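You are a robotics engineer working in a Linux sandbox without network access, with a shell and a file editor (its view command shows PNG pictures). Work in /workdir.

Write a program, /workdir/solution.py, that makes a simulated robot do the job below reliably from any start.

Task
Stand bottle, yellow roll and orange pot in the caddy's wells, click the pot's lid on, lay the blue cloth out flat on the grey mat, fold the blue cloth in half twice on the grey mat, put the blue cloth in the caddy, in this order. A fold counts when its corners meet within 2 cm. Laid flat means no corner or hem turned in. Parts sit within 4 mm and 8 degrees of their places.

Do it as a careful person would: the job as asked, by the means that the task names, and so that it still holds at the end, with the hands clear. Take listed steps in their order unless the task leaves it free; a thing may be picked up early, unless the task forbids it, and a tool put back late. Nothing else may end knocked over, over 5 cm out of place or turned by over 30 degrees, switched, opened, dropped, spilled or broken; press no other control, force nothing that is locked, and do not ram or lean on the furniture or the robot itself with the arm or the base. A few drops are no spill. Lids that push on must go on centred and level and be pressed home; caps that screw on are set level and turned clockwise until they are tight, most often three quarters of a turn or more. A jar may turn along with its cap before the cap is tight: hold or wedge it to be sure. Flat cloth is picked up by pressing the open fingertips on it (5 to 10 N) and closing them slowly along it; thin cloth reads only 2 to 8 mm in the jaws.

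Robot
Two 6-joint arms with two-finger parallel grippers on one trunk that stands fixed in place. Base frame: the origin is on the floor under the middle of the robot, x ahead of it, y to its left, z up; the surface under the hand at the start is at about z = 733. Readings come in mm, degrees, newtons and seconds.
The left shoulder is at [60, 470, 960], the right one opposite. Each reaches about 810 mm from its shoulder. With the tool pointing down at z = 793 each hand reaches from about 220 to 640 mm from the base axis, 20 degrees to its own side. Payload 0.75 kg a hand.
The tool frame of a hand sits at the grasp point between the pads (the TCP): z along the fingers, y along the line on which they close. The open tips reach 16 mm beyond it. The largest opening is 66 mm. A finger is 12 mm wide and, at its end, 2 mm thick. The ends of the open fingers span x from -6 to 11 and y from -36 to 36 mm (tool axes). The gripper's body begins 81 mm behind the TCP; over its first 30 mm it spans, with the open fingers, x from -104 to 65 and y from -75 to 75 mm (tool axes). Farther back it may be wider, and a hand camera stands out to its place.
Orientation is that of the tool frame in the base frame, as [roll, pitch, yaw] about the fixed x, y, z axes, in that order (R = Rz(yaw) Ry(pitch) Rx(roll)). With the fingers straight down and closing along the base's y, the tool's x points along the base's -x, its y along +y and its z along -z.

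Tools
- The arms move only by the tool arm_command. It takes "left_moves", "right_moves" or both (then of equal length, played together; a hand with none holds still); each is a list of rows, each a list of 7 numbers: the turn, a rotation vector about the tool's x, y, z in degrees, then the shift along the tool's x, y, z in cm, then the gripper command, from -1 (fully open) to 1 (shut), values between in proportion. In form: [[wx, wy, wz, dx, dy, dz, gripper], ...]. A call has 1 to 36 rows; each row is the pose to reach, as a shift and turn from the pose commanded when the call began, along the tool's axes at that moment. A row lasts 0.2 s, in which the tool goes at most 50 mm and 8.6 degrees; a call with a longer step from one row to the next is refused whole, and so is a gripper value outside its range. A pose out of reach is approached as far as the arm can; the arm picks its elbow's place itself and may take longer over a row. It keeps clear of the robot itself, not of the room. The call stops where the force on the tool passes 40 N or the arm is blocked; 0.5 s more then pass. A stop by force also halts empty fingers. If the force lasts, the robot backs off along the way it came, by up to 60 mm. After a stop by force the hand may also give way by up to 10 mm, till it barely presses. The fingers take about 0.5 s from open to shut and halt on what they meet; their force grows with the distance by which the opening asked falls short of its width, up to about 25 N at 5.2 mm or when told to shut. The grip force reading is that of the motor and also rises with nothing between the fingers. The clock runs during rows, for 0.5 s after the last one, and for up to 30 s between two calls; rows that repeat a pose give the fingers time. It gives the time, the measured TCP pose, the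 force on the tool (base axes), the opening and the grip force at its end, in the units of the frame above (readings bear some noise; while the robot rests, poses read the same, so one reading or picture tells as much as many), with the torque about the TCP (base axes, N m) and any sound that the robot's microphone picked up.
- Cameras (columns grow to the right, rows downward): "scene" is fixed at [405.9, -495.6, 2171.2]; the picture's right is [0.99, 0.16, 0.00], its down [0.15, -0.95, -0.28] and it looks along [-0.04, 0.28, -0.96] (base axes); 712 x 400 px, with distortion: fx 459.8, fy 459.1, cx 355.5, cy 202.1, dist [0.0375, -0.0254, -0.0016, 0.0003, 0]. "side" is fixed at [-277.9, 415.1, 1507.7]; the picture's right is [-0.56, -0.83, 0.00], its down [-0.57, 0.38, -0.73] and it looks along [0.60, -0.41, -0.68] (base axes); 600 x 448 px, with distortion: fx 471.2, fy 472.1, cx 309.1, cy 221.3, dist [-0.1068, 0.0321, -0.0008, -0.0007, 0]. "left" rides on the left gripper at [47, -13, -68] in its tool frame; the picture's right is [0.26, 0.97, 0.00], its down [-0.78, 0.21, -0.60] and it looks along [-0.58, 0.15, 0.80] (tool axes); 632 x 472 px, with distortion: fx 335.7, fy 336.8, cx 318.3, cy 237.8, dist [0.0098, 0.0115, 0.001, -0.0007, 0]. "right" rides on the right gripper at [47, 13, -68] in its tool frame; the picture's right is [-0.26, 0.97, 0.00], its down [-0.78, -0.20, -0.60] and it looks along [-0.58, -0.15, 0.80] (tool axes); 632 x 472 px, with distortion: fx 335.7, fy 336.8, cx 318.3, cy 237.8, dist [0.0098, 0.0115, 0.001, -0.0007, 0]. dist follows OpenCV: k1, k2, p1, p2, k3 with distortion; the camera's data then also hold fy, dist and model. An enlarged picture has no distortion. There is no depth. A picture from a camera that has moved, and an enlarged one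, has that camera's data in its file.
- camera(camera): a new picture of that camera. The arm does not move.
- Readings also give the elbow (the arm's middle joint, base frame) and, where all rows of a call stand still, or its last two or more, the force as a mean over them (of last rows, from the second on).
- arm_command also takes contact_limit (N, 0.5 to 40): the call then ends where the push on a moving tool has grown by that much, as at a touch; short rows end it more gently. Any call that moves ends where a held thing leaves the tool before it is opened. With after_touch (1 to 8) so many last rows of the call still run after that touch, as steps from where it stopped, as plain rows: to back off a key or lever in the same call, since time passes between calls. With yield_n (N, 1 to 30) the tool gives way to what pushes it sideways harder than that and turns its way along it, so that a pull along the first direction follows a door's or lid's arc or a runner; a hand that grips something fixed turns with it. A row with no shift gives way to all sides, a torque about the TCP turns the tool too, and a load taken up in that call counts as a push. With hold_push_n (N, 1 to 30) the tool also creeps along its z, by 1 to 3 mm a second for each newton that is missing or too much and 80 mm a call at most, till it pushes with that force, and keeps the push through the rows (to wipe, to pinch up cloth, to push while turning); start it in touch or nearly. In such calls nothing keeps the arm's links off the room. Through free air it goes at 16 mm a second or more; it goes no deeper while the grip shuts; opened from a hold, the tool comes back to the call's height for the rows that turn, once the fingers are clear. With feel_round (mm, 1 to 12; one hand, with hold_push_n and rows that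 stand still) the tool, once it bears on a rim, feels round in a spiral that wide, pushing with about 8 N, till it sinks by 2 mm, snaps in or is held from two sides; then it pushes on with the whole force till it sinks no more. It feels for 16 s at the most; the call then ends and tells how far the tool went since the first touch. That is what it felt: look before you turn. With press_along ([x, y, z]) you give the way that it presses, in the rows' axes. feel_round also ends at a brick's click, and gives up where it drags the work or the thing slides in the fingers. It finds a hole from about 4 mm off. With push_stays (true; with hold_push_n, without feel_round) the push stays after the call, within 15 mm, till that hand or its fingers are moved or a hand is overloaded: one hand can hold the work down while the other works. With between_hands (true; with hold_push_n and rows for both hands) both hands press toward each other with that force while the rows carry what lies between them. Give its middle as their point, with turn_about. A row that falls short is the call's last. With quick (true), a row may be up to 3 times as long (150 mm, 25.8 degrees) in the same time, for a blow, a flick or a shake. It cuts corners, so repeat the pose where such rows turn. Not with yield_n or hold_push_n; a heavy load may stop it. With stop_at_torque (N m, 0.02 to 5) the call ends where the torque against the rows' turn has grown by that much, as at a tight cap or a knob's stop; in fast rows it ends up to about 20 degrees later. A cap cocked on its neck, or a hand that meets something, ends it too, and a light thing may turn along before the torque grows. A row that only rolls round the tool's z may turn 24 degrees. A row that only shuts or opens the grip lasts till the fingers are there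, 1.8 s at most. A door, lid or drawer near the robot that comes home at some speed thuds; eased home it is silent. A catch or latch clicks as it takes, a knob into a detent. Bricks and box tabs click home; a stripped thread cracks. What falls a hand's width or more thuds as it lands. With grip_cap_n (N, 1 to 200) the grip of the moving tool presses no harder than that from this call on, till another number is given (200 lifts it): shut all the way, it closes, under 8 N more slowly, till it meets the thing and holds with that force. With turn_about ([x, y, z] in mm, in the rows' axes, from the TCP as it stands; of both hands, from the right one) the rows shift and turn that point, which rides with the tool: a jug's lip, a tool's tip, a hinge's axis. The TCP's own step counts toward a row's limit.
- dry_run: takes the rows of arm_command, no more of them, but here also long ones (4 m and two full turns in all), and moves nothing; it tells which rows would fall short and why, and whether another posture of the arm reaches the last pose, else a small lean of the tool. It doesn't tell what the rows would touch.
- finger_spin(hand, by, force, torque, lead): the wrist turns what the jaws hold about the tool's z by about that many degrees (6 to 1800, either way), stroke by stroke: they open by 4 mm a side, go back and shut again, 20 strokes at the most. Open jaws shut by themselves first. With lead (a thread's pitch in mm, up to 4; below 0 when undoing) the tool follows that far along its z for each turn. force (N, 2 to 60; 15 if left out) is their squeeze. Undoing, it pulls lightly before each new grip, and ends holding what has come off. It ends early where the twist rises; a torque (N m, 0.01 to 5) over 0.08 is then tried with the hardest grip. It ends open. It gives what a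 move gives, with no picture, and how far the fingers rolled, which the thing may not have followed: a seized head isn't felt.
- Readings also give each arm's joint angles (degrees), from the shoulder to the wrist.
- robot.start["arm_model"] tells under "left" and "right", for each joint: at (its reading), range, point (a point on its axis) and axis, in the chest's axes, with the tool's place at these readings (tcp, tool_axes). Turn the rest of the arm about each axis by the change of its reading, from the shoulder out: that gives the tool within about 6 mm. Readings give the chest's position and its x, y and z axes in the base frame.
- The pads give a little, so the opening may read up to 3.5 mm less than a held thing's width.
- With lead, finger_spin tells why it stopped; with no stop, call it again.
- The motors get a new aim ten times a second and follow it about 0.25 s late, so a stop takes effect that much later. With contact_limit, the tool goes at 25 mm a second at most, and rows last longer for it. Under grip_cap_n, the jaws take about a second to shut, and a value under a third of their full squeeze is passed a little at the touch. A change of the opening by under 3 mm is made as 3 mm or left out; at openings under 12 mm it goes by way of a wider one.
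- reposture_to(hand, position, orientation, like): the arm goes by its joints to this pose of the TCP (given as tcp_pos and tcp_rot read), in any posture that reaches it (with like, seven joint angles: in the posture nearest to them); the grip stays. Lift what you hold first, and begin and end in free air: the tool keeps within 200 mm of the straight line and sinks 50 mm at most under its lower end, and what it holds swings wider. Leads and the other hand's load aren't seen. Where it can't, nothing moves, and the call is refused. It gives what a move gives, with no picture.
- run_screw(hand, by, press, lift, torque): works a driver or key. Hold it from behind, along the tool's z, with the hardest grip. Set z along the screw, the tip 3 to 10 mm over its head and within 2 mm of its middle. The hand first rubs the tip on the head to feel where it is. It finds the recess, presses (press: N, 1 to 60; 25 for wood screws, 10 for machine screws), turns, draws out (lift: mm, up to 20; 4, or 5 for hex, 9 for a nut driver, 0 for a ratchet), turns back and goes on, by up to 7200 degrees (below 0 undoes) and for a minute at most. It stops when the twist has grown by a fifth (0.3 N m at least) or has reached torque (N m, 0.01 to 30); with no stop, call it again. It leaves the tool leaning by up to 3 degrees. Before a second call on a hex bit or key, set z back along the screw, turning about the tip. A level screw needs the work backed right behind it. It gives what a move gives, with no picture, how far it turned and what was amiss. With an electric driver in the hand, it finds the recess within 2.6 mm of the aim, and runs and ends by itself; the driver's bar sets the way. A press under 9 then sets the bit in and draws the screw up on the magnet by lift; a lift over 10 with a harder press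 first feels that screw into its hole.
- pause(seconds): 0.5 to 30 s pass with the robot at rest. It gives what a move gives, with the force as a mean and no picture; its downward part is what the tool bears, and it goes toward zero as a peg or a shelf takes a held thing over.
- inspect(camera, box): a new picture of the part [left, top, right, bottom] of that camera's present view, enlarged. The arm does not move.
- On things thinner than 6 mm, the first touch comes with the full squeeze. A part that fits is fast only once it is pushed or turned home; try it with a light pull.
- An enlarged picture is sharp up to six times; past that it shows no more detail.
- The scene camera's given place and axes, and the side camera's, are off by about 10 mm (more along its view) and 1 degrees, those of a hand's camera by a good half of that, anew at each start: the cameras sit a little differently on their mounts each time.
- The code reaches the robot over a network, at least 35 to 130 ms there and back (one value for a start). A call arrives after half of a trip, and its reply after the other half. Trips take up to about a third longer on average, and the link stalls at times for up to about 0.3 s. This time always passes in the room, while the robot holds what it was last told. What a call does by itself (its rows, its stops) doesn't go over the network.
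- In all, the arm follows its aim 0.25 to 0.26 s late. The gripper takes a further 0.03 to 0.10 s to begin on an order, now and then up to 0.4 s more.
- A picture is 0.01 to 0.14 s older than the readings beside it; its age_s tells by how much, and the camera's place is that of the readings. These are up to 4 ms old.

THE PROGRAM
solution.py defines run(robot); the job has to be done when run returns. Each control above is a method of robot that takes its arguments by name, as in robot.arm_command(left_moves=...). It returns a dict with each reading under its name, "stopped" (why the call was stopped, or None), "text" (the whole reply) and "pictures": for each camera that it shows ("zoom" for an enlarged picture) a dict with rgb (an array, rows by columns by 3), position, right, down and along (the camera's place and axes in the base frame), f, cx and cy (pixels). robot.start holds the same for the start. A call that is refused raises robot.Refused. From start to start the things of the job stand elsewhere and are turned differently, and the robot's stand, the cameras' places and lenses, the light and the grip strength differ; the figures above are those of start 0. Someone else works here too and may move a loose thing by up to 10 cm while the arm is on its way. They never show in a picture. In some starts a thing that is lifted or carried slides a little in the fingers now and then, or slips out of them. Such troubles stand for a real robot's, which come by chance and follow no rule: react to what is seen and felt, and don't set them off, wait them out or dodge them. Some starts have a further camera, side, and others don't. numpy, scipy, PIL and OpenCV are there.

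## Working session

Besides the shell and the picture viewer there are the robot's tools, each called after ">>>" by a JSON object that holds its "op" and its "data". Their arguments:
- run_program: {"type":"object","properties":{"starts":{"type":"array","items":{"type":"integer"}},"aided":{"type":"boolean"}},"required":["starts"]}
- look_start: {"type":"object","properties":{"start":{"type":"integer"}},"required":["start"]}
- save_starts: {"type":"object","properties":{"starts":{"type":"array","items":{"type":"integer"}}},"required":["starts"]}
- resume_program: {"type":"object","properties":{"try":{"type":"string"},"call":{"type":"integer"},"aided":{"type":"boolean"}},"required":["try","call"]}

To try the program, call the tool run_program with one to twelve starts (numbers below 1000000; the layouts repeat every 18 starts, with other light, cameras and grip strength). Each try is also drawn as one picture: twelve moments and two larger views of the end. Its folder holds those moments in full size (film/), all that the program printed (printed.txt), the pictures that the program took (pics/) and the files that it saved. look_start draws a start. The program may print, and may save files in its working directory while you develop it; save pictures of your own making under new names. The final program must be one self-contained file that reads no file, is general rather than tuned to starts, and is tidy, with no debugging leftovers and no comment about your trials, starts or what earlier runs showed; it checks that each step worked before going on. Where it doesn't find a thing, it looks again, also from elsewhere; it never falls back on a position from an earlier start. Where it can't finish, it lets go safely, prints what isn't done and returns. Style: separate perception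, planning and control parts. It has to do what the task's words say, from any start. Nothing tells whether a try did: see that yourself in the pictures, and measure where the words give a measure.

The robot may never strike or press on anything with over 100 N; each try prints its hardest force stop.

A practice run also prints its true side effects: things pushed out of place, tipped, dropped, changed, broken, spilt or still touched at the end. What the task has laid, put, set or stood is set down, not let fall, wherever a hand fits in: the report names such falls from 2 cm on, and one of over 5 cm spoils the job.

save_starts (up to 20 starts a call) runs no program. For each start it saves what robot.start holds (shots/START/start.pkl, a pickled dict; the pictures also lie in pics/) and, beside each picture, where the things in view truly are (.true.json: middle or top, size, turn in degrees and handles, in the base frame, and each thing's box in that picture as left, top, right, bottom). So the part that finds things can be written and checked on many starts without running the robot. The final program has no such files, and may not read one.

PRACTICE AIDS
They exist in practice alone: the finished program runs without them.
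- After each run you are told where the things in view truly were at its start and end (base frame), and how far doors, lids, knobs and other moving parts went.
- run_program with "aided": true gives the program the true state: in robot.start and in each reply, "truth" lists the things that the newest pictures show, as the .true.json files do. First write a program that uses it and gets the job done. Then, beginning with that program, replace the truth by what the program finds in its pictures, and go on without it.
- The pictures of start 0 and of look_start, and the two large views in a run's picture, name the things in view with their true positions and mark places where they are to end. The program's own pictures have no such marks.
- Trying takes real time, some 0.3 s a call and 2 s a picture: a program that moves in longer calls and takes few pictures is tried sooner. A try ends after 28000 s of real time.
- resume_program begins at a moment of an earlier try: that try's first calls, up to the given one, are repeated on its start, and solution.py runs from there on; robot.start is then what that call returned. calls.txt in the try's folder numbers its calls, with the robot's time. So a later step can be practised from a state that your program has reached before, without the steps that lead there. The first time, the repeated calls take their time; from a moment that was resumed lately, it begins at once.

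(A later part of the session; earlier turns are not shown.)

```bash
cd /workdir && wc -l src/* && cat src/45_cloth_planning*
```

```text
    35 src/00_head.py
   213 src/10_geometry.py
   176 src/20_views.py
    49 src/22_colour.py
   170 src/25_calibration.py
   236 src/27_parts.py
   168 src/30_cloth_sight.py
   193 src/40_planning.py
   657 src/45_cloth_planning.py
   224 src/50_control.py
    65 src/60_setup.py
   325 src/70_parts.py
   286 src/80_cloth.py
    43 src/90_job.py
  2840 total
# =============================================================================
# Planning: holds on the cloth
# =============================================================================

HALF_SIDE = CLOTH_SIDE / 2
FLAP = 14.0
HEM_DEPTH = 18.0
CORNER_INSET = 16.0
SWEEP = 20.0
NO_PLAN = (np.inf, None)


def cheapest(plans):
    """Of (cost, plan) pairs, the one that costs least."""
    return min(plans, key=lambda plan: plan[0], default=NO_PLAN)


def by_cost(plans):
    return sorted(plans, key=lambda plan: plan[0])


def tips_pose(tips, yaw, lean):
    pose = hand_pose(tips, yaw, lean)
    return shifted(pose, -pose[:3, :3] @ TIPS)


def holding_pose(arm, tips, yaw, lean, obstacles):
    """The hand with its tips at the point, leaning out as far as the arm's length and the wall ask."""
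    outward = heading(arm.kinematics.azimuth(tips))
    for more in range(0, 91, 2):
        pose = tips_pose(tips, yaw, lean + more * outward)
        if arm.kinematics.reaches(pose, 14) and obstacles.wall_clearance(apply(pose, HAND_BODY)) > 10:
            return pose
    return within_reach(arm, tips_pose(tips, yaw, lean + 60 * outward))


class Jaws:
    """How the fingertips take the cloth at a point of its edge, closing along the given way.

    The inner finger pins the cloth at the anchor. The outer one, rolled down to the mat, meets the edge
    and then rises with it, so that the hem stands up between the pads as a flap and makes no loop.
    """

    def __init__(self, edge, way, depth, thickness=2.3):
        self.edge, self.way, self.inward, self.depth, self.thickness = edge, way, way, depth, thickness
        self.anchor, self.opening = edge + depth * way, depth + 13

    @property
    def held(self):
        """The point of the cloth that comes to be at the fingertips."""
        return self.edge + FLAP * self.way

    def middle(self, opening):
        return self.anchor - self.way * opening / 2

    def level(self, opening):
        """The roll that has one finger on the cloth and the other on the mat."""
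        return min(13.0, math.degrees(math.atan2(self.thickness, opening + 2)))

    def roll(self, opening):
        return np.interp(self.depth - opening, (2, 7, self.depth - 7, self.depth),
                         (self.level(max(opening, self.depth - 2)), -6, -6, 6))

    def swept(self):
        """Points of the mat that are bare once the hem has been lifted and drawn back."""
        patch = plan_grid((-12, -22), (6, 22), 1.0).reshape(-1, 2)
        return apply(plan_pose(self.anchor, bearing(self.inward), CLOTH_Z), at_height(patch, 0))


class AcrossJaws(Jaws):
    """Level jaws that close on a point from both sides, and raise a ridge that runs inward from it."""

    def __init__(self, point, inward, opening):
        super().__init__(point, inward, 0.0)
        self.way, self.opening = left_of(inward), opening

    @property
    def held(self):
        return self.anchor

    def middle(self, opening):
        return self.anchor

    def roll(self, opening):
        return 0.0


class WadJaws(Jaws):
    """Jaws that gather all layers at the closed corner of the folded cloth."""

    def __init__(self, edge, way):
        super().__init__(edge, way, 30.0, 4.35)

    def roll(self, opening):
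        return self.level(opening)


class CombJaws(Jaws):
    """Jaws that open instead: the inner finger pins the cloth, and the outer one strokes out what is turned in."""

    def __init__(self, dent, point, way):
        super().__init__(point + dent * way, way, dent + 8)
        self.opening = min(2 * dent + 24, 62)

    def roll(self, opening):
        return -math.degrees(math.atan2(1.2, max(opening, 8) + 2))


class Pinch:
    """One hand's way of putting the jaws on the cloth."""

    def __init__(self, arm, jaws, yaw, lean):
        self.arm, self.jaws, self.yaw, self.lean = arm, jaws, yaw, lean

    def pose(self, z=CLOTH_Z, opening=None):
        jaws = self.jaws
        opening = jaws.opening if opening is None else opening
        return tips_pose(at_height(jaws.middle(opening), z), self.yaw,
                         self.lean * heading(self.yaw) + jaws.roll(opening) * jaws.way)

    def closing_pose(self, opening):
        """The pose to aim at while pressing and closing: a pressing arm gives way along its reach and its lean."""
        drift = 6 * heading(self.arm.kinematics.azimuth(at_height(self.jaws.anchor, 0))) + 0.3 * self.lean * heading(self.yaw)
        closed = np.clip(2.5 - 2.5 * opening / self.jaws.opening, 0, 1)
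        return shifted(self.pose(CLOTH_Z + 5, opening), at_height(-closed * drift, 0))

    def lifted_pose(self):
        return shifted(self.pose(CLOTH_Z + 42, 0), at_height(22 * self.jaws.inward, 0))

    def is_possible(self, obstacles):
        poses = [self.pose(CLOTH_Z - 10, width) for width in (self.jaws.opening, 9, 0)] + [self.pose(CLOTH_Z + 40)]
        return (all(self.arm.kinematics.reaches(pose, 10) for pose in poses)
                and all(obstacles.hand_clearance(self.pose(CLOTH_Z, width), width + 10) > 5 for width in (self.jaws.opening, 0))
                and trunk_clearance(poses[0]) > 0)


def hem_jaws(cloth, point, along, depth=HEM_DEPTH, thickness=2.3):
    """Ways to set the jaws across the hem at the point, each with its cost."""
    inward = left_of(along) * np.sign(left_of(along) @ (cloth.centre - point))
    ways = [(turn, heading(bearing(inward) + turn)) for turn in (0, 15, -15, 30, -30)]
    return [(0.8 * abs(turn), Jaws(cloth.entry(point, way), way, depth, thickness)) for turn, way in ways]


def tip_jaws(cloth, tip, misses):
    return hem_jaws(cloth, tip.point, left_of(tip.inward), HEM_DEPTH + 1 + 3 * misses)


def plan_pinches(arm, jaws_plans, facing, obstacles, most=40):
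    """The cheapest pinches that the arm can make with such jaws, upright and facing that way if it may be."""
    plans = [(cost + 0.2 * abs(lean) + 0.012 * lean ** 2 + 0.15 * abs(wrap(yaw - facing)), Pinch(arm, jaws, yaw, lean))
             for cost, jaws in jaws_plans for yaw in (bearing(jaws.way) + 90, bearing(jaws.way) - 90)
             for lean in range(-36, 41, 4)]
    return list(itertools.islice((plan for plan in by_cost(plans) if plan[1].is_possible(obstacles)), most))


def plan_pair(lefts, rights, serves=lambda pinches: True):
    """The cost and the pinches of the cheapest pair that leaves room between the hands and serves its purpose."""
    pairs = by_cost((left[0] + right[0], (left[1], right[1])) for left in lefts for right in rights)
    roomy = (pair for pair in pairs if room_between([pinch.pose() for pinch in pair[1]]) > 10)
    return next((pair for pair in itertools.islice(roomy, 25) if serves(pair[1])), NO_PLAN)


class Bar:
    """The edge by which one hand or both carry the cloth. Its way is square to it, with the left hand on its left."""

    CHANGES = range(-16, 29, 4)

    def __init__(self, pinches, obstacles, way=None):
        self.pinches, self.obstacles = pinches, obstacles
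        self.arms = [pinch.arm for pinch in pinches]
        first, last = pinches[0].jaws.held, pinches[-1].jaws.held
        self.middle, self.length = (first + last) / 2, norm(last - first)
        self.way = bearing(last - first) + 90 if way is None else way
        self.room = np.inf

    def _hand(self, pinch, middle, z, way, change):
        """A hand's pose, leaning in by so much more than it did when it pinched, and how far it clears the table's things."""
        inward, turn = pinch.arm.side * heading(way - 90), wrap(pinch.yaw - self.way)
        lean = pinch.lean * heading(way + turn) + change * inward
        pose = holding_pose(pinch.arm, at_height(middle - self.length / 2 * inward, z), way + turn, lean, self.obstacles)
        return pose, self.obstacles.hand_clearance(pose, 30)

    def poses(self, middle, z, way, beyond=0.0):
        """The hands' poses, in a posture that also serves so far on along the way; the least room is noted."""
        shift, hands, best = beyond * heading(way), {}, (-np.inf, None)
        for changes in sorted(itertools.product(self.CHANGES, repeat=len(self.arms)), key=lambda c: np.dot(c, c)):
            for key in set(zip(self.pinches, changes)) - set(hands):
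                hands[key] = self._hand(key[0], middle + shift, z, way, key[1])
            poses, rooms = zip(*(hands[key] for key in zip(self.pinches, changes)))
            if min(rooms) > best[0]:
                best = max(best, (min(*rooms, room_between(poses) - 4), poses), key=lambda plan: plan[0])
            if best[0] > 8:
                break
        self.room = min(self.room, best[0])
        return {arm: shifted(pose, -at_height(shift, 0)) for arm, pose in zip(self.arms, best[1])}


def raised(stop, shift):
    return {arm: shifted(pose, shift) for arm, pose in stop.items()}


# =============================================================================
# Planning: spreading the cloth
# =============================================================================

def flat_place(mat):
    """Where the middle of the spread cloth is to lie: within reach, clear of the wall, a side near both arms."""
    return mat.point(np.clip(445 - mat.centre[0], -22, 12), 22 if mat.centre[1] > 0 else -8)


def is_flat(quad, leeway):
    """Whether the outline is the whole cloth's; a leeway of 1 lets slight wrinkles pass."""
    return (quad.lengths.min() > CLOTH_SIDE - 7 - 5 * leeway and quad.skew < 4.5 + 4 * leeway
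            and quad.blunt.max() < 6 + 2 * leeway and quad.waviness < 6 + 2 * leeway and quad.cloth.spread > 0.95)


def is_on_mat(cloth, mat):
    return np.abs(mat.local(cloth.outline)).max() < MAT_SIDE / 2


class Lay:
    """One turn at spreading: the cloth is pinched, hung up and laid down along a way, its lower edge trailing."""

    def __init__(self, kind, end, way, drop, drag, longest=0.0, backwards=False):
        self.kind, self.end, self.way, self.drop, self.longest = kind, end, way, drop, longest
        self.along = heading(way + 180 * backwards)
        self.start, self.top = end - (drop + drag) * self.along, MAT_Z + drop + 25
        self.pinches = None

    def by(self, pinches):
        self.pinches = pinches
        return self if pinches else None

    def lifting(self, bar):
        """Up till the cloth hangs clear, and only then across."""
        over = np.array([min(bar.middle[0], 470), bar.middle[1]])
        return [bar.poses(bar.middle, 880, bar.way), bar.poses(over, self.top, bar.way + wrap(self.way - bar.way) / 2),
                bar.poses(self.start, self.top, self.way)]

    def landing(self, bar):
        return bar.poses(self.end, MAT_Z + 6, self.way, SWEEP * (self.along @ heading(self.way)))

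    def stops(self, bar):
        touching, last = self.start + 65 * self.along, self.landing(bar)
        stops = [(self.start, self.top), (self.start, self.top - 15), (touching, self.top - 45),
                 ((touching + self.end) / 2 - 5 * self.along, MAT_Z + self.drop / 2 - 6)]
        return [bar.poses(xy, z, self.way) for xy, z in stops] + [raised(last, at_height(-14 * self.along, 6)), last]

    def is_possible(self, pinches, obstacles):
        bar = Bar(pinches, obstacles)
        self.landing(bar)
        return bar.room > 3


class SpreadPlanner:
    """Chooses the next turn from the cloth's outline.

    Trailed by any point, a cloth ends in a true corner. Laid by its head and by a point beside that
    corner, it lies in two unequal halves, and the greater one shows a whole hem. Laid by a hem it is spread.
    Deep pinches would crease it and a pull across the threads would skew it, so there are none.
    """

    def __init__(self, arms, mat):
        self.arms, self.mat = arms, mat
        self.kinds, self.best, self.stalled, self.misses, self.combed = [None], 0.0, 0, 0, []

    def plan_combing(self, quad, obstacles):
        """A stroke over a corner or hem that is turned in and has had none since the cloth was laid, or None."""
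        for dent, point, way in quad.dents():
            if 6 < dent < 30 and all(norm(point - done) > 50 for done in self.combed):
                self.combed.append(point)
                jaws = [(0.0, CombJaws(dent, point, way))]
                stroke = cheapest(plan for arm in self.arms for plan in plan_pinches(arm, jaws, bearing(way), obstacles, 1))[1]
                if stroke:
                    return stroke
        return None

    def plan(self, cloth, obstacles):
        self.cloth, self.obstacles, last = cloth, obstacles, self.kinds[-1]
        if last == "side" and not self.misses:
            self.stalled = 0 if cloth.spread > self.best + 0.03 else self.stalled + (1 if cloth.spread > 0.85 else 3)
        self.best = max(self.best, cloth.spread)
        choices = []
        if self.stalled < 6 and self.misses < 3:
            if cloth.spread > 0.6 or last == "slant":
                choices.append(self._by_side)
            if last in ("tip", "slant", "side") and self.kinds[-2:] != ["slant", "slant"]:
                choices.append(self._by_slant)
        for choice in choices + [self._by_tip, self._by_face]:
            lay = choice()
            if lay:
                return lay
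        raise Failure("the cloth lies out of both hands' reach")

    def note(self, lay, held):
        self.misses = 0 if held else self.misses + 1
        if held:
            self.kinds.append(lay.kind)
            self.combed = []
            if lay.kind != "side":
                self.best, self.stalled = 0.0, 0

    def _pair(self, lay, holds):
        """The cost and the pinches for the lay, from two holds: each a point with its ways to set the jaws."""
        left, right = sorted(holds, key=lambda hold: -hold[0][1])
        return plan_pair(*(plan_pinches(arm, jaws, bearing(other[0] - point), self.obstacles)
                           for arm, (point, jaws), other in zip(self.arms, (left, right), (right, left))),
                         lambda pinches: lay.is_possible(pinches, self.obstacles))

    def _sides(self):
        """Pairs of corners between which a whole hem may run, each with the doubt about it."""
        cloth, sides = self.cloth, []
        for first, last in itertools.permutations(cloth.corners(150), 2):
            length, along = norm(last.point - first.point), unit(last.point - first.point)
            outside = (first.point - cloth.between(first, last)) @ left_of(along)
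            crooked = np.abs(outside if cloth.spread > 0.75 else np.concatenate([outside[:50], outside[-50:], outside / 3])).max()
            if 225 < length < CLOTH_SIDE + 20 and crooked < 30:
                doubt = sum(0.5 * max(abs(corner.angle - 90) - 15, 0) for corner in (first, last))
< truncated lines 335-397 >
...[1]]) if plans else None


# =============================================================================
# Planning: folding the cloth
# =============================================================================

def near_edge(mat):
    """How near to the robot cloth may lie on the mat with room for the hands before it."""
    return max(mat.centre[0] - 165, 295)


class Fold:
    """Both hands take the near side by its ends, draw the cloth in, and turn that side over on to the far one.

    Layers that have met don't slide on each other, so the arch's height decides where the crease comes to lie.
    Sides and lifts are kept as pairs: for the left hand's end, then for the right hand's.
    """

    # Stops of the arch, by the layers held: how far before the target side the tips are, and how high.
    ARCHES = {1: ((132, 114), (90, 96), (53, 63), (28, 32), (13, 8)),
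              2: ((135, 118), (94, 99), (58, 66), (34, 35), (20, 11))}
    DRAWN = (208, 140)
    INSIDE = 6.5

    def __init__(self, quad, layers, mat):
        self.quad, self.layers = quad, layers
        self.source, self.target = np.array(quad.side(3)), np.array(quad.side(1)[::-1])
        self.across = unit(self.target.mean(0) - self.source.mean(0))
        self.target += self.across * (near_edge(mat) + 10 + HALF_SIDE - self.target[:, 0].mean())
        self.lifts, self.pinches = np.zeros(2), None

    def plan(self, arms, obstacles):
        """Choose the pinches, the hands of the second fold with their slim sides together; whether there are any."""
        along, choices, second = unit(self.source[1] - self.source[0]), [], self.layers == 2
        for end, (arm, corner, inward) in enumerate(zip(arms, self.source, (along, -along))):
            figures = (HEM_DEPTH + 3, 4.0) if second and end == 0 else ()
            jaws = hem_jaws(self.quad.cloth, corner + CORNER_INSET * inward, inward, *figures)
            pinches = plan_pinches(arm, jaws, bearing(inward) + 180 * second, obstacles)
            choices.append([(cost * (2 - end), pinch) for cost, pinch in pinches])
        self.pinches = plan_pair(*choices, lambda pinches: self._is_possible(Bar(pinches, obstacles)))[1]
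        return self.pinches is not None

    def _is_possible(self, bar):
        self.drawing_stops(bar), self.arch_stops(bar)
        return bar.room > 3

    @property
    def way(self):
        return bearing(self.target[1] - self.target[0]) + 90

    def outward(self, end):
        return unit(self.target[end] - self.target[1 - end])

    def _over_target(self, bar):
        """Where the bar's middle belongs on the target side; the second fold is reckoned from its open, left end alone."""
        edge = np.mean([pinch.jaws.edge for pinch in bar.pinches], 0)
        places = [self.target[end] - (edge - self.source[end]) @ unit(self.source[1 - end] - self.source[end]) * self.outward(end)
                  for end in (0, 1)]
        return places[0] if self.layers == 2 else np.mean(places, 0) - self.INSIDE * self.outward(0)

    def drawing_stops(self, bar):
        back, height = self.DRAWN
        return [bar.poses(bar.middle, MAT_Z + 70, bar.way),
                bar.poses(self._over_target(bar) - back * self.across, MAT_Z + height, bar.way)]

    def arch_stops(self, bar):
        arch, stops = self.ARCHES[self.layers], []
        for back, height in arch:
            last = height == arch[-1][1]
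            poses = bar.poses(self._over_target(bar) - back * self.across, MAT_Z + height, self.way, SWEEP * last)
            rises = self.lifts * (not last) * height / arch[0][1]
            stops.append({arm: shifted(poses[arm], rise * UP) for arm, rise in zip(bar.arms, rises)})
        return stops

    def plan_combing(self, arms, obstacles):
        """Strokes that lay the cloth's own corners down again where the jaws have left them curled."""
        strokes = []
        for end in range(3 - self.layers):
            way = -unit(self.outward(end) + heading(self.way))
            plans = plan_pinches(arms[end], [(0.0, CombJaws(16.0, self.target[end], way))], bearing(-self.outward(end)), obstacles, 1)
            strokes += [stroke for _, stroke in plans]
        return strokes

    def aim_again(self, cloth):
        """Take the target side from the outline of what still lies on the mat, where that shows it whole."""
        along = unit(self.target[1] - self.target[0])
        side = cloth.line_near(self.target[0] + 25 * along, self.target[1] - 25 * along, 45)
        corners = []
        for point in self.target:
            point = crossing(side, (point, self.across))
            corners.append(crossing(side, cloth.line_near(point - 15 * self.across, point - 55 * self.across, 35)))
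        if (abs(norm(corners[1] - corners[0]) - norm(self.target[1] - self.target[0])) < 20
                and all(abs(cloth.depth(corner)) < 12 for corner in corners)):
            self.target = np.array(corners)

    def follow(self, offsets):
        """Move the target's ends by what the hands' cameras saw: so far ahead and so far outward."""
        self.target = self.target + [ahead * heading(self.way) + out * self.outward(end)
                                     for end, (ahead, out) in enumerate(np.nan_to_num(offsets))]


def is_folded(quad, sides):
    """Whether the outline is that of even layers with such a length along x and along y."""
    excess = quad.lengths - np.tile(sides, 2)
    return -9 < excess.min() and excess.max() < 11 and quad.blunt.max() < 13 and quad.waviness < 10 and quad.skew < 8


def is_packed(quad):
    """Whether the outline is still that of the twice folded cloth, after it has been handled."""
    return 0.21 < quad.cloth.spread < 0.3 and quad.blunt.max() < 18 and quad.waviness < 14


class Turn:
    """Both hands slide the half-folded cloth a quarter round, which brings its left end before the robot."""

    def __init__(self, arms, quad, goal, obstacles):
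        self.arms, self.obstacles = arms, obstacles
        self.start, self.goal, self.yaws, self.lean = quad.corners.mean(0), goal, (0, 0), 0
        self.yaw = bearing(quad.corners[0] - quad.corners[3]) + 90
        self.angle = 91 - self.yaw
        far = np.clip(550 - goal[0], 35, 75)
        self.spots = (142 - far / 2, -far)

    def poses(self, share):
        yaw, middle = self.yaw + share * self.angle, self.start + share * (self.goal - self.start)
        poses = {}
        for arm, spot, turn in zip(self.arms, self.spots, self.yaws):
            tips = at_height(middle + spot * (1 + 0.02 * share) * heading(yaw + 90), CLOTH_Z)
            poses[arm] = holding_pose(arm, tips, yaw + turn, self.lean * heading(arm.kinematics.azimuth(tips)), self.obstacles)
        return poses

    def stops(self, count=25):
        return [self.poses(share) for share in np.linspace(0, 1, count)]

    def _cost(self, stance):
        self.yaws, self.lean = stance
        stops = self.stops(5)
        room = min(min(room_between(list(stop.values())), *(self.obstacles.hand_clearance(pose, 0) for pose in stop.values()),
                       *map(trunk_clearance, stop.values())) for stop in stops)
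        wound = [np.array([arm.kinematics.wound_yaw(stop[arm]) for stop in stops]) for arm in self.arms]
        lean = max(norm(yaw_and_lean(pose)[1]) for stop in stops for pose in stop.values())
        return np.inf if room < 5 or np.abs(np.diff(wound)).max() > 90 else lean + self.lean - min(room, 20)

    def plan(self):
        """Choose how the hands stand to the cloth; whether they can make the turn."""
        stances = itertools.product(itertools.product(range(0, 360, 90), repeat=2), (8, 18))
        cost, (self.yaws, self.lean) = cheapest((self._cost(stance), stance) for stance in stances)
        return cost < np.inf


def plan_turn(arms, quad, mat, obstacles):
    """A turn to the place nearest to the robot's middle that leaves room for the second fold."""
    def serves(middle):
        strip = Cloth(middle + rectangle(HALF_SIDE, HALF_SIDE / 2))
        return Fold(Quad(strip), 2, mat).plan(arms, obstacles)

    for y in (0, 15, 30, 45, 60, -15):
        goal = np.array([near_edge(mat) + HALF_SIDE + 5, y])
        turn = Turn(arms, quad, goal, obstacles)
        if abs(y - mat.centre[1]) < 95 and serves(goal - (0, 12)) and turn.plan():
            return turn
    return None


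# =============================================================================
# Planning: laying the folded cloth in the tray
# =============================================================================

class Route:
    """A way to tow the folded cloth by its closed corner, low over the table and the rim, into the tray.

    Left to hang, the layers would part. Towed, the cloth trails like a cart, so the way has to bend gently.
    A route's figures are the cloth's middle and bearing at the start, two points that shape the way, and the
    bearing at the end. Many routes are weighed at once, with points of the plan as complex numbers.
    """

    HELD = 73.0
    WHEELBASE = 115.0

    def __init__(self, figures, caddy):
        x, y, first, *shape, last = np.transpose(figures)
        self.figures, self.caddy, self.last = figures, caddy, np.radians(last)
        self.tray = complex(*caddy.point(TRAY_CENTRE)[:2])
        ends = (x + 1j * y + self.HELD * np.exp(1j * np.radians(first)), self.tray + (self.HELD + 8) * np.exp(1j * self.last))
        share = np.linspace(0, 1, 25)[:, None]
        points = (ends[0], ends[0] + shape[0] + 1j * shape[1], ends[1] + shape[2] + 1j * shape[3], ends[1])
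        self.tips = sum(math.comb(3, k) * share ** k * (1 - share) ** (3 - k) * point for k, point in enumerate(points))
        ways = [np.radians(first)]
        for step in np.diff(self.tips, axis=0):
            ways.append(ways[-1] + (step * np.exp(-1j * ways[-1])).imag / self.WHEELBASE)
        self.ways = np.array(ways)
        self.middles = self.tips - self.HELD * np.exp(1j * self.ways)

    def _beside(self, point):
        """How far the point lies outside the cloth, all along the way."""
        local = (point - self.middles) * np.exp(-1j * (self.ways + np.pi / 4))
        return np.maximum(np.abs(local.real), np.abs(local.imag)) - HALF_SIDE / 2

    def costs(self, arm, obstacles):
        def beyond(value, limit):
            return np.maximum(value - limit, 0) ** 2

        steps, mat = np.diff(self.tips, axis=0), obstacles.mat
        reach = self.tips - complex(*arm.kinematics.shoulder[:2])
        far = self.middles.real + HALF_SIDE / 2 ** 0.5 * np.maximum(np.abs(np.cos(self.ways)), np.abs(np.sin(self.ways)))
        per_mm = (2 + 0.05 * beyond(np.degrees(np.abs(np.angle(steps * np.exp(-1j * self.ways[:-1])))), 38)
                  + (0.05 * beyond(far - mat.centre[0], MAT_SIDE / 2 + WALL_BEYOND_MAT - 10)
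                     + 0.01 * beyond(mat.centre[0] - self.middles.real, 160) + 0.05 * beyond(-self.tips.real, -255)
                     + 0.002 * beyond(np.abs(reach), 600))[1:])
        cramped = beyond(-np.abs(self.tips[0] - self.tray), -165)
        for part in PARTS[:3]:
            well = complex(*self.caddy.seat(part)[:2])
            per_mm += 0.05 * beyond(-self._beside(well), -part.radius - 12)[1:]
            cramped += beyond(-np.abs(self.tips[0] - well), -part.radius - 112)
        askew = np.degrees(self.ways[-1]) - bearing(self.caddy.pose[:2, 0])
        along = reach[0] * np.exp(-1j * self.ways[0])
        lean = (np.abs(along.imag) - np.sqrt(np.maximum(575 ** 2 - along.real ** 2, 0))) / 4
        return ((per_mm * np.abs(steps)).sum(0) / 100 + beyond(np.degrees(np.abs(self.ways[-1] - self.last)), 0)
                + 0.06 * beyond(np.abs(askew % 90 - 45), 5) + 0.03 * beyond(lean, 0) + beyond(np.abs(along.real), 570)
                + 0.05 * cramped)


def plan_route(arm, caddy, obstacles, middle, way, free):
    """The cost and the best route from the cloth's place or, if it is free to be shoved, from any place on the mat."""
    mat = obstacles.mat

    def costs(figures):
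        shoving = 0.02 * np.hypot(*(figures[:2].T - middle).T) + 0.1 * np.abs(figures[2] - way)
        return Route(figures.T, caddy).costs(arm, obstacles) + shoving

    start = [(value, value) for value in (*middle, way)]
    if free:
        start = [(near_edge(mat) + 75, mat.centre[0] + 105), (mat.centre[1] - 80, mat.centre[1] + 60), (-140, -20)]
    best = differential_evolution(costs, start + [(-330, 330)] * 4 + [(-230, 60)], popsize=30, maxiter=150, tol=0.002,
                                  seed=0, polish=False, vectorized=True, updating="deferred")
    return best.fun, Route(best.x[None], caddy)


def plan_shove(arm, middle, way, route, obstacles):
    """Stops for open fingertips that slide the cloth from its place to the route's start, or None."""
    goal, angle = route.figures[0, :2], np.clip(route.figures[0, 2] - way, -40, 40)
    marks = np.linspace((*middle, -angle / 2), (*goal, angle / 2), 3 + int(max(norm(goal - middle) / 10, abs(angle) / 3)))
    yaws = arm.kinematics.azimuth(goal) + marks[:, 2]
    for lean in range(0, 41, 4):
        poses = [tips_pose(at_height(mark, CLOTH_Z + 3), yaw, lean * heading(yaw)) for mark, yaw in zip(marks, yaws)]
        if all(arm.kinematics.reaches(shifted(pose, 20 * UP), 14) and obstacles.hand_clearance(pose, 58) > 5 for pose in poses):
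            return [{arm: pose} for pose in poses]
    return None


def plan_tow(arm, cloth, corner, route, obstacles):
    """The pinch on the closed corner and the hand's stops along the route, or None."""
    inward = -heading(route.figures[0, 2])
    jaws = WadJaws(cloth.entry(corner, inward), inward)
    pinches = [pinch for _, pinch in plan_pinches(arm, [(0.0, jaws)], bearing(inward) - 90, obstacles)
               if abs(wrap(pinch.yaw - bearing(inward) + 90)) < 1]
    if not pinches:
        return None
    left = np.append(np.cumsum(np.abs(np.diff(route.tips[::-1, 0])))[::-1], 0)
    heights = FLOOR_Z + np.interp(left, (0, 12, 45, 110, left[0] - 40, left[0]), (9, 20, 36, 46, 46, 28))
    leans = [np.zeros(2)] + [size * heading(way) for size in (10, 20, 30) for way in range(0, 360, 45)]
    lean, stops = pinches[0].lean * heading(pinches[0].yaw), []
    for tips, height, way in zip(route.tips[:, 0], heights, np.degrees(route.ways[:, 0])):
        poses = [holding_pose(arm, np.array([tips.real, tips.imag, height]), way + 90, one, obstacles) for one in leans]
        pose = min(poses, key=lambda pose: norm(yaw_and_lean(pose)[1]) + 0.7 * norm(yaw_and_lean(pose)[1] - lean)
                   - 6 * min(obstacles.hand_clearance(pose, 16), trunk_clearance(pose), 7))
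        lean = yaw_and_lean(pose)[1]
        stops.append({arm: pose})
    return pinches[0], stops


def overhang(cloth, caddy):
    """How far the cloth's outline goes beyond the tray's floor."""
    return np.abs(apply(inverse(caddy.pose), at_height(cloth.outline, 0))[:, :2] - TRAY_CENTRE).max() - TRAY_HALF
```

```bash
cd /workdir && cat src/80_cloth*
```

```text
# =============================================================================
# Control: holding the cloth
# =============================================================================

class ClothHands:
    """Pinching, carrying, stretching and letting go of the cloth."""

    PRESS = 6.5
    FOUR_LAYERS = 2.2

    def __init__(self, rig, table):
        self.rig, self.table = rig, table

    @staticmethod
    def holds(arm):
        return arm.aim_opening < 1 and arm.opening > 0.6

    def _close(self, pinches, height):
        rig = self.rig
        rig.travel({p.arm: p.pose(CLOTH_Z + 40) for p in pinches}, height=height, opening=pinches[0].jaws.opening)
        rig.play({p.arm: [(p.arm.aim, p.jaws.opening)] for p in pinches})
        rig.touch_down({p.arm: p.pose() for p in pinches}, self.PRESS)
        for _ in range(4):
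            rows = max(4, round(pinches[0].arm.opening / 3.5))
            tracks = {p.arm: [(p.closing_pose(width), width) for width in np.linspace(p.arm.opening, 0, rows + 1)[1:]]
                      for p in pinches}
            if rig.play(tracks, hold_push_n=self.PRESS):
                break

    def _lift_all_layers(self, pinch):
        """Lift the pinch, making it anew while it leaves a layer lying; whether it came to hold them all."""
        for thickness in (None, 5.5, 2.3, 7.0):
            if thickness:
                self.put_back([pinch])
                pinch.jaws.thickness = thickness
                self._close([pinch], 0)
            self.rig.lift_off({pinch.arm: pinch.lifted_pose()})
            if self.holds(pinch.arm) and cloth_share(self.rig.hand_view(pinch.arm), pinch.jaws.swept()) < 0.3:
                return True
        return False

    def pinch(self, pinches, layered=None):
        """Take hold with each hand, the layered pinch leaving no layer behind; where that fails, all let go."""
        self._close(pinches, 880)
        whole = not layered or self._lift_all_layers(layered)
        if pinches != [layered]:
            self.rig.lift_off({p.arm: p.lifted_pose() for p in pinches if p is not layered})
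        held = whole and all(self.holds(p.arm) for p in pinches)
        if not held:
            self.put_back(pinches)
        return held

    def put_back(self, pinches):
        self.rig.move({p.arm: shifted(p.pose(CLOTH_Z + 4, 0), at_height(p.jaws.held - p.jaws.anchor, 0)) for p in pinches},
                      speed=60, pressing=True)
        self.release([p.arm for p in pinches], -unit(sum(p.jaws.inward for p in pinches) + 1e-6))

    def carry(self, stops, speed=150.0, **options):
        """Go through stops that give a pose for each arm; whether the hands still hold the cloth."""
        rig, arms = self.rig, list(stops[0])
        if not rig.move({arm: [stop[arm] for stop in stops] for arm in arms}, speed=speed, rest=1, **options):
            if rig.strained and arms[0] is rig.left:
                self._draw_off_mat(arms)
                raise Mishap("the cloth has caught on the mat")
            rig.move(stops[-1], speed=speed, rest=1, **options)
        return all(map(self.holds, arms))

    def _draw_off_mat(self, arms):
        """Free a cloth that can't be lifted by sliding it off the mat's left side."""
        rig, arm = self.rig, self.rig.left
        lows = {hand: holding_pose(hand, at_height(hand.tips, CLOTH_Z + 9), *yaw_and_lean(hand.aim), self.table.obstacles())
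                for hand in arms}
        rig.move(lows, speed=60, pressing=True)
        if rig.right in arms:
            self.release([rig.right], heading(0), 0.0)
            park(rig, [rig.right])
        rig.go(arm, tips_pose(at_height(self.table.mat.point(340 - self.table.mat.centre[0], 440), CLOTH_Z + 9), 0.0, np.zeros(2)),
               speed=60, pressing=True)
        self.release([arm], heading(90))

    def stretch(self, bar, middle, z, way, longest):
        """Draw the hands apart till the cloth holds them back, and leave the bar just that long."""
        rig, step, reached = self.rig, 7.0, None
        while bar.length < longest and all(map(self.holds, bar.arms)):
            bar.length += step
            rig.move(bar.poses(middle, z, way), speed=60, rest=1, pressing=True)
            before, reached = reached, norm(rig.left.tips - rig.right.tips)
            if before is not None and reached - before < 0.45 * step:
                bar.length = reached - 1.0
                break

    def release(self, arms, along, sweep=SWEEP):
        """Open so that the held hem falls on along the way, then lift the fingers off."""
        steps = ((0.1, 0, 8), (0.25, 0, 16), (0.5, 0, 30), (0.5, 0, 30), (0.8, 3, 30), (1, 14, 30), (1, 45, 40))
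        self.rig.play({arm: [(within_reach(arm, shifted(arm.aim, at_height(out * sweep * along, up))), width)
                             for out, up, width in steps] for arm in arms}, pressing=True)

    def lay(self, lay, obstacles):
        """Pinch the cloth, hang it up and lay it down; False if it couldn't be pinched."""
        if not self.pinch(lay.pinches):
            return False
        bar = Bar(lay.pinches, obstacles, None if len(lay.pinches) == 2 else lay.pinches[0].yaw + 150)
        self.carry(lay.lifting(bar), speed=200)
        self.stretch(bar, lay.start, lay.top, lay.way, lay.longest)
        self.carry(lay.stops(bar), pressing=True)
        self.release(bar.arms, lay.along)
        return True

    def comb(self, stroke, height=880):
        rig, arm, widest = self.rig, stroke.arm, stroke.jaws.opening
        rig.travel({arm: stroke.pose(CLOTH_Z + 40, 0)}, height=height, opening=0)
        rig.touch_down({arm: stroke.pose(CLOTH_Z, 0)}, 5.0)
        rig.play({arm: [(stroke.pose(CLOTH_Z + 5, width), width) for width in np.linspace(0, widest, 13)[1:]]}, hold_push_n=5.0)
        rig.lift_off({arm: stroke.pose(CLOTH_Z + 40)})

    def tow(self, pinch, stops, may_go):
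        """Take the folded cloth by all its layers, draw it along the stops and let go; False if it was put back."""
        rig, arm = self.rig, pinch.arm
        self._close([pinch], 880)
        rig.lift_off(stops[0])
        if arm.opening < self.FOUR_LAYERS or not may_go():
            self.put_back([pinch])
            return False
        self.carry(stops[1:-4], speed=100)
        self.carry(stops[-4:], speed=70)
        rig.settle(stops[-1], 3.0, tries=2)
        self.release([arm], heading(yaw_and_lean(arm.aim)[0] - 90), 2.0)
        return True

    def slide(self, stops, opening, press):
        """Slide the cloth along under the fingertips, making up at the end for how far they trail."""
        rig, arms = self.rig, list(stops[0])
        rig.travel(raised(stops[0], 40 * UP), height=880, opening=opening)
        rig.touch_down(raised(stops[0], 2 * UP), press)
        rig.play({arm: [(shifted(stop[arm], 7 * UP), opening) for stop in stops[1:] + stops[-1:]] for arm in arms},
                 hold_push_n=press)
        lacks = {arm: at_height(apply(stops[-1][arm], TIPS) - arm.tips, 0) for arm in arms}
        rig.play({arm: [(shifted(arm.aim, share * lacks[arm]), opening) for share in (0.5, 1, 1)] for arm in arms},
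                 hold_push_n=press)
        rig.lift_off({arm: shifted(stops[-1][arm], 55 * UP) for arm in arms})


# =============================================================================
# Control: spreading, folding and stowing the cloth
# =============================================================================

class ClothWork:
    def __init__(self, rig, table):
        self.rig, self.table, self.mat, self.hands = rig, table, table.mat, ClothHands(rig, table)

    def look(self):
        """With the arms out of the way, find the cloth and the caddy."""
        rig, mat, table = self.rig, self.mat, self.table
        park(rig)
        table.cloth_posts = []
        table.follow_caddy()
        low = np.array([205, table.caddy.point(TRAY_CENTRE)[1] - 160])
        high = mat.centre + (MAT_SIDE / 2 + WALL_BEYOND_MAT, 480)
        for camera in rig.fixed_views:
            cloth = find_cloth(table.zone_view((low, high), camera), low, high)
            if cloth:
                return self._sight(cloth.outline.min(0) - 30, cloth.outline.max(0) + 30, camera) or cloth
        raise Failure("the cloth was not found")

    def _sight(self, low, high, camera="scene"):
        view = self.rig.close_up(box_points((low[0], high[0]), (low[1], high[1]), (CLOTH_Z, CLOTH_Z), 1000), camera)
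        return find_cloth(view, low, high)

    def spread(self, turns=30):
        planner = SpreadPlanner(self.rig.arms, self.mat)
        nearly = 0
        for _ in range(turns):
            cloth = self.look()
            obstacles, stroke = self.table.obstacles(), None
            if cloth.spread > 0.93:
                quad = Quad(cloth)
                if is_flat(quad, min(nearly / 3, 1.0)) and is_on_mat(cloth, self.mat):
                    return quad
                stroke = planner.plan_combing(quad, obstacles)
                nearly += not stroke
            if stroke:
                self.hands.comb(stroke)
            else:
                lay = planner.plan(cloth, obstacles)
                planner.note(lay, self.hands.lay(lay, obstacles))
        raise Failure("the cloth could not be laid flat")

    def _follow(self, fold, bar):
        """Let the fold's target follow the corners that the hands' cameras see; how far they have gone."""
        offsets = np.array([find_corner(self.rig.hand_view(arm), fold.target[end], heading(fold.way), fold.outward(end))
                            for end, arm in enumerate(bar.arms)])
        fold.follow(offsets)
        return np.nan_to_num(offsets)

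    def _fold(self, fold):
        """Make the fold, lifting it off and laying it anew while it drags the lower layer along."""
        hands = self.hands
        bar = Bar(fold.pinches, self.table.obstacles())
        hands.carry(fold.drawing_stops(bar), speed=90)
        around = np.concatenate([fold.target + 50 * fold.across, fold.target - 75 * fold.across])
        cloth = self._sight(around.min(0) - 35, around.max(0) + 35)
        if cloth:
            fold.aim_again(cloth)
        for again in range(4):
            if again:
                hands.carry(fold.arch_stops(bar)[-2::-1], speed=100, pressing=True)
            hands.carry(fold.arch_stops(bar)[:-1], speed=100, pressing=True)
            aside = self._follow(fold, bar)[0, 1]
            hands.carry(fold.arch_stops(bar)[-1:], speed=60, pressing=True)
            dragged = self._follow(fold, bar)[:, 0]
            if dragged.mean() < 4 and abs(aside) < 6:
                break
            fold.lifts += 0.6 * max(dragged.mean(), 0)
        hands.release(bar.arms, heading(fold.way))
        park(self.rig)
        for stroke in fold.plan_combing(bar.arms, bar.obstacles):
            hands.comb(stroke)
            park(self.rig)

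    def _folded(self, sides):
        quad = Quad(self.look())
        return quad if is_folded(quad, sides) else None

    def fold(self, quad, layers):
        """Fold the near half on to the far one; the new outline if the layers came out even."""
        for _ in range(4):
            fold = Fold(quad, layers, self.mat)
            if not fold.plan(self.rig.arms, self.table.obstacles()):
                return None
            if self.hands.pinch(fold.pinches, fold.pinches[0] if layers == 2 else None):
                self._fold(fold)
                return self._folded((HALF_SIDE, CLOTH_SIDE / layers))
            quad = Quad(self.look())
            if not (is_flat(quad, 1.0) if layers == 1 else is_folded(quad, (CLOTH_SIDE, HALF_SIDE))):
                return None
        return None

    def turn(self, quad):
        turn = plan_turn(self.rig.arms, quad, self.mat, self.table.obstacles())
        if not turn:
            return None
        self.hands.slide(turn.stops(), 0.0, 3.3)
        return self._folded((CLOTH_SIDE, HALF_SIDE))

    def fold_twice(self, quad):
        """Fold the flat cloth in half, turn it and fold it again; the outline of the folded cloth if all came out even."""
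        quad = self.fold(quad, 1)
        quad = quad and self.turn(quad)
        return quad and self.fold(quad, 2)

    def stow(self, quad):
        """Tow the folded cloth into the tray, shoving it to a better start if need be; the outline that it is left with."""
        arm, way = self.rig.right, -135.0
        for tries in range(6):
            obstacles, caddy, middle = self.table.obstacles(), self.table.caddy, quad.corners.mean(0)
            corner = max(quad.corners, key=lambda corner: corner @ heading(way))
            way += wrap(bearing(corner - middle) - way)
            (cost, route), (least, better) = (plan_route(arm, caddy, obstacles, middle, way, free) for free in (False, True))
            tow = plan_tow(arm, quad.cloth, corner, route, obstacles)
            shove = plan_shove(arm, middle, way, better, obstacles)
            if shove and (not tow or cost > least + 8 + 12 * tries):
                self.hands.slide(shove, 58.0, 5.5)
                way += np.clip(better.figures[0, 2] - way, -40, 40) / 2
            elif not tow:
                raise Mishap("the folded cloth lies out of reach")
            elif self.hands.tow(*tow, lambda: tries > 2 or self.table.caddy_stayed()):
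                break
            quad = Quad(self.look())
            if not is_packed(quad):
                return quad
        return Quad(self.look())

    def pack(self, rounds=6):
        """Spread, fold and stow the cloth, beginning anew whenever a step comes out badly."""
        for _ in range(rounds):
            try:
                quad = self.fold_twice(self.spread())
                quad = quad and self.stow(quad)
                if quad and is_packed(quad) and overhang(quad.cloth, self.table.caddy) < 12:
                    return
                print("The cloth is not neatly folded; spreading it again")
            except Mishap as mishap:
                print(f"{mishap}; spreading it again")
        raise Failure("the cloth would not stay neatly folded")
```

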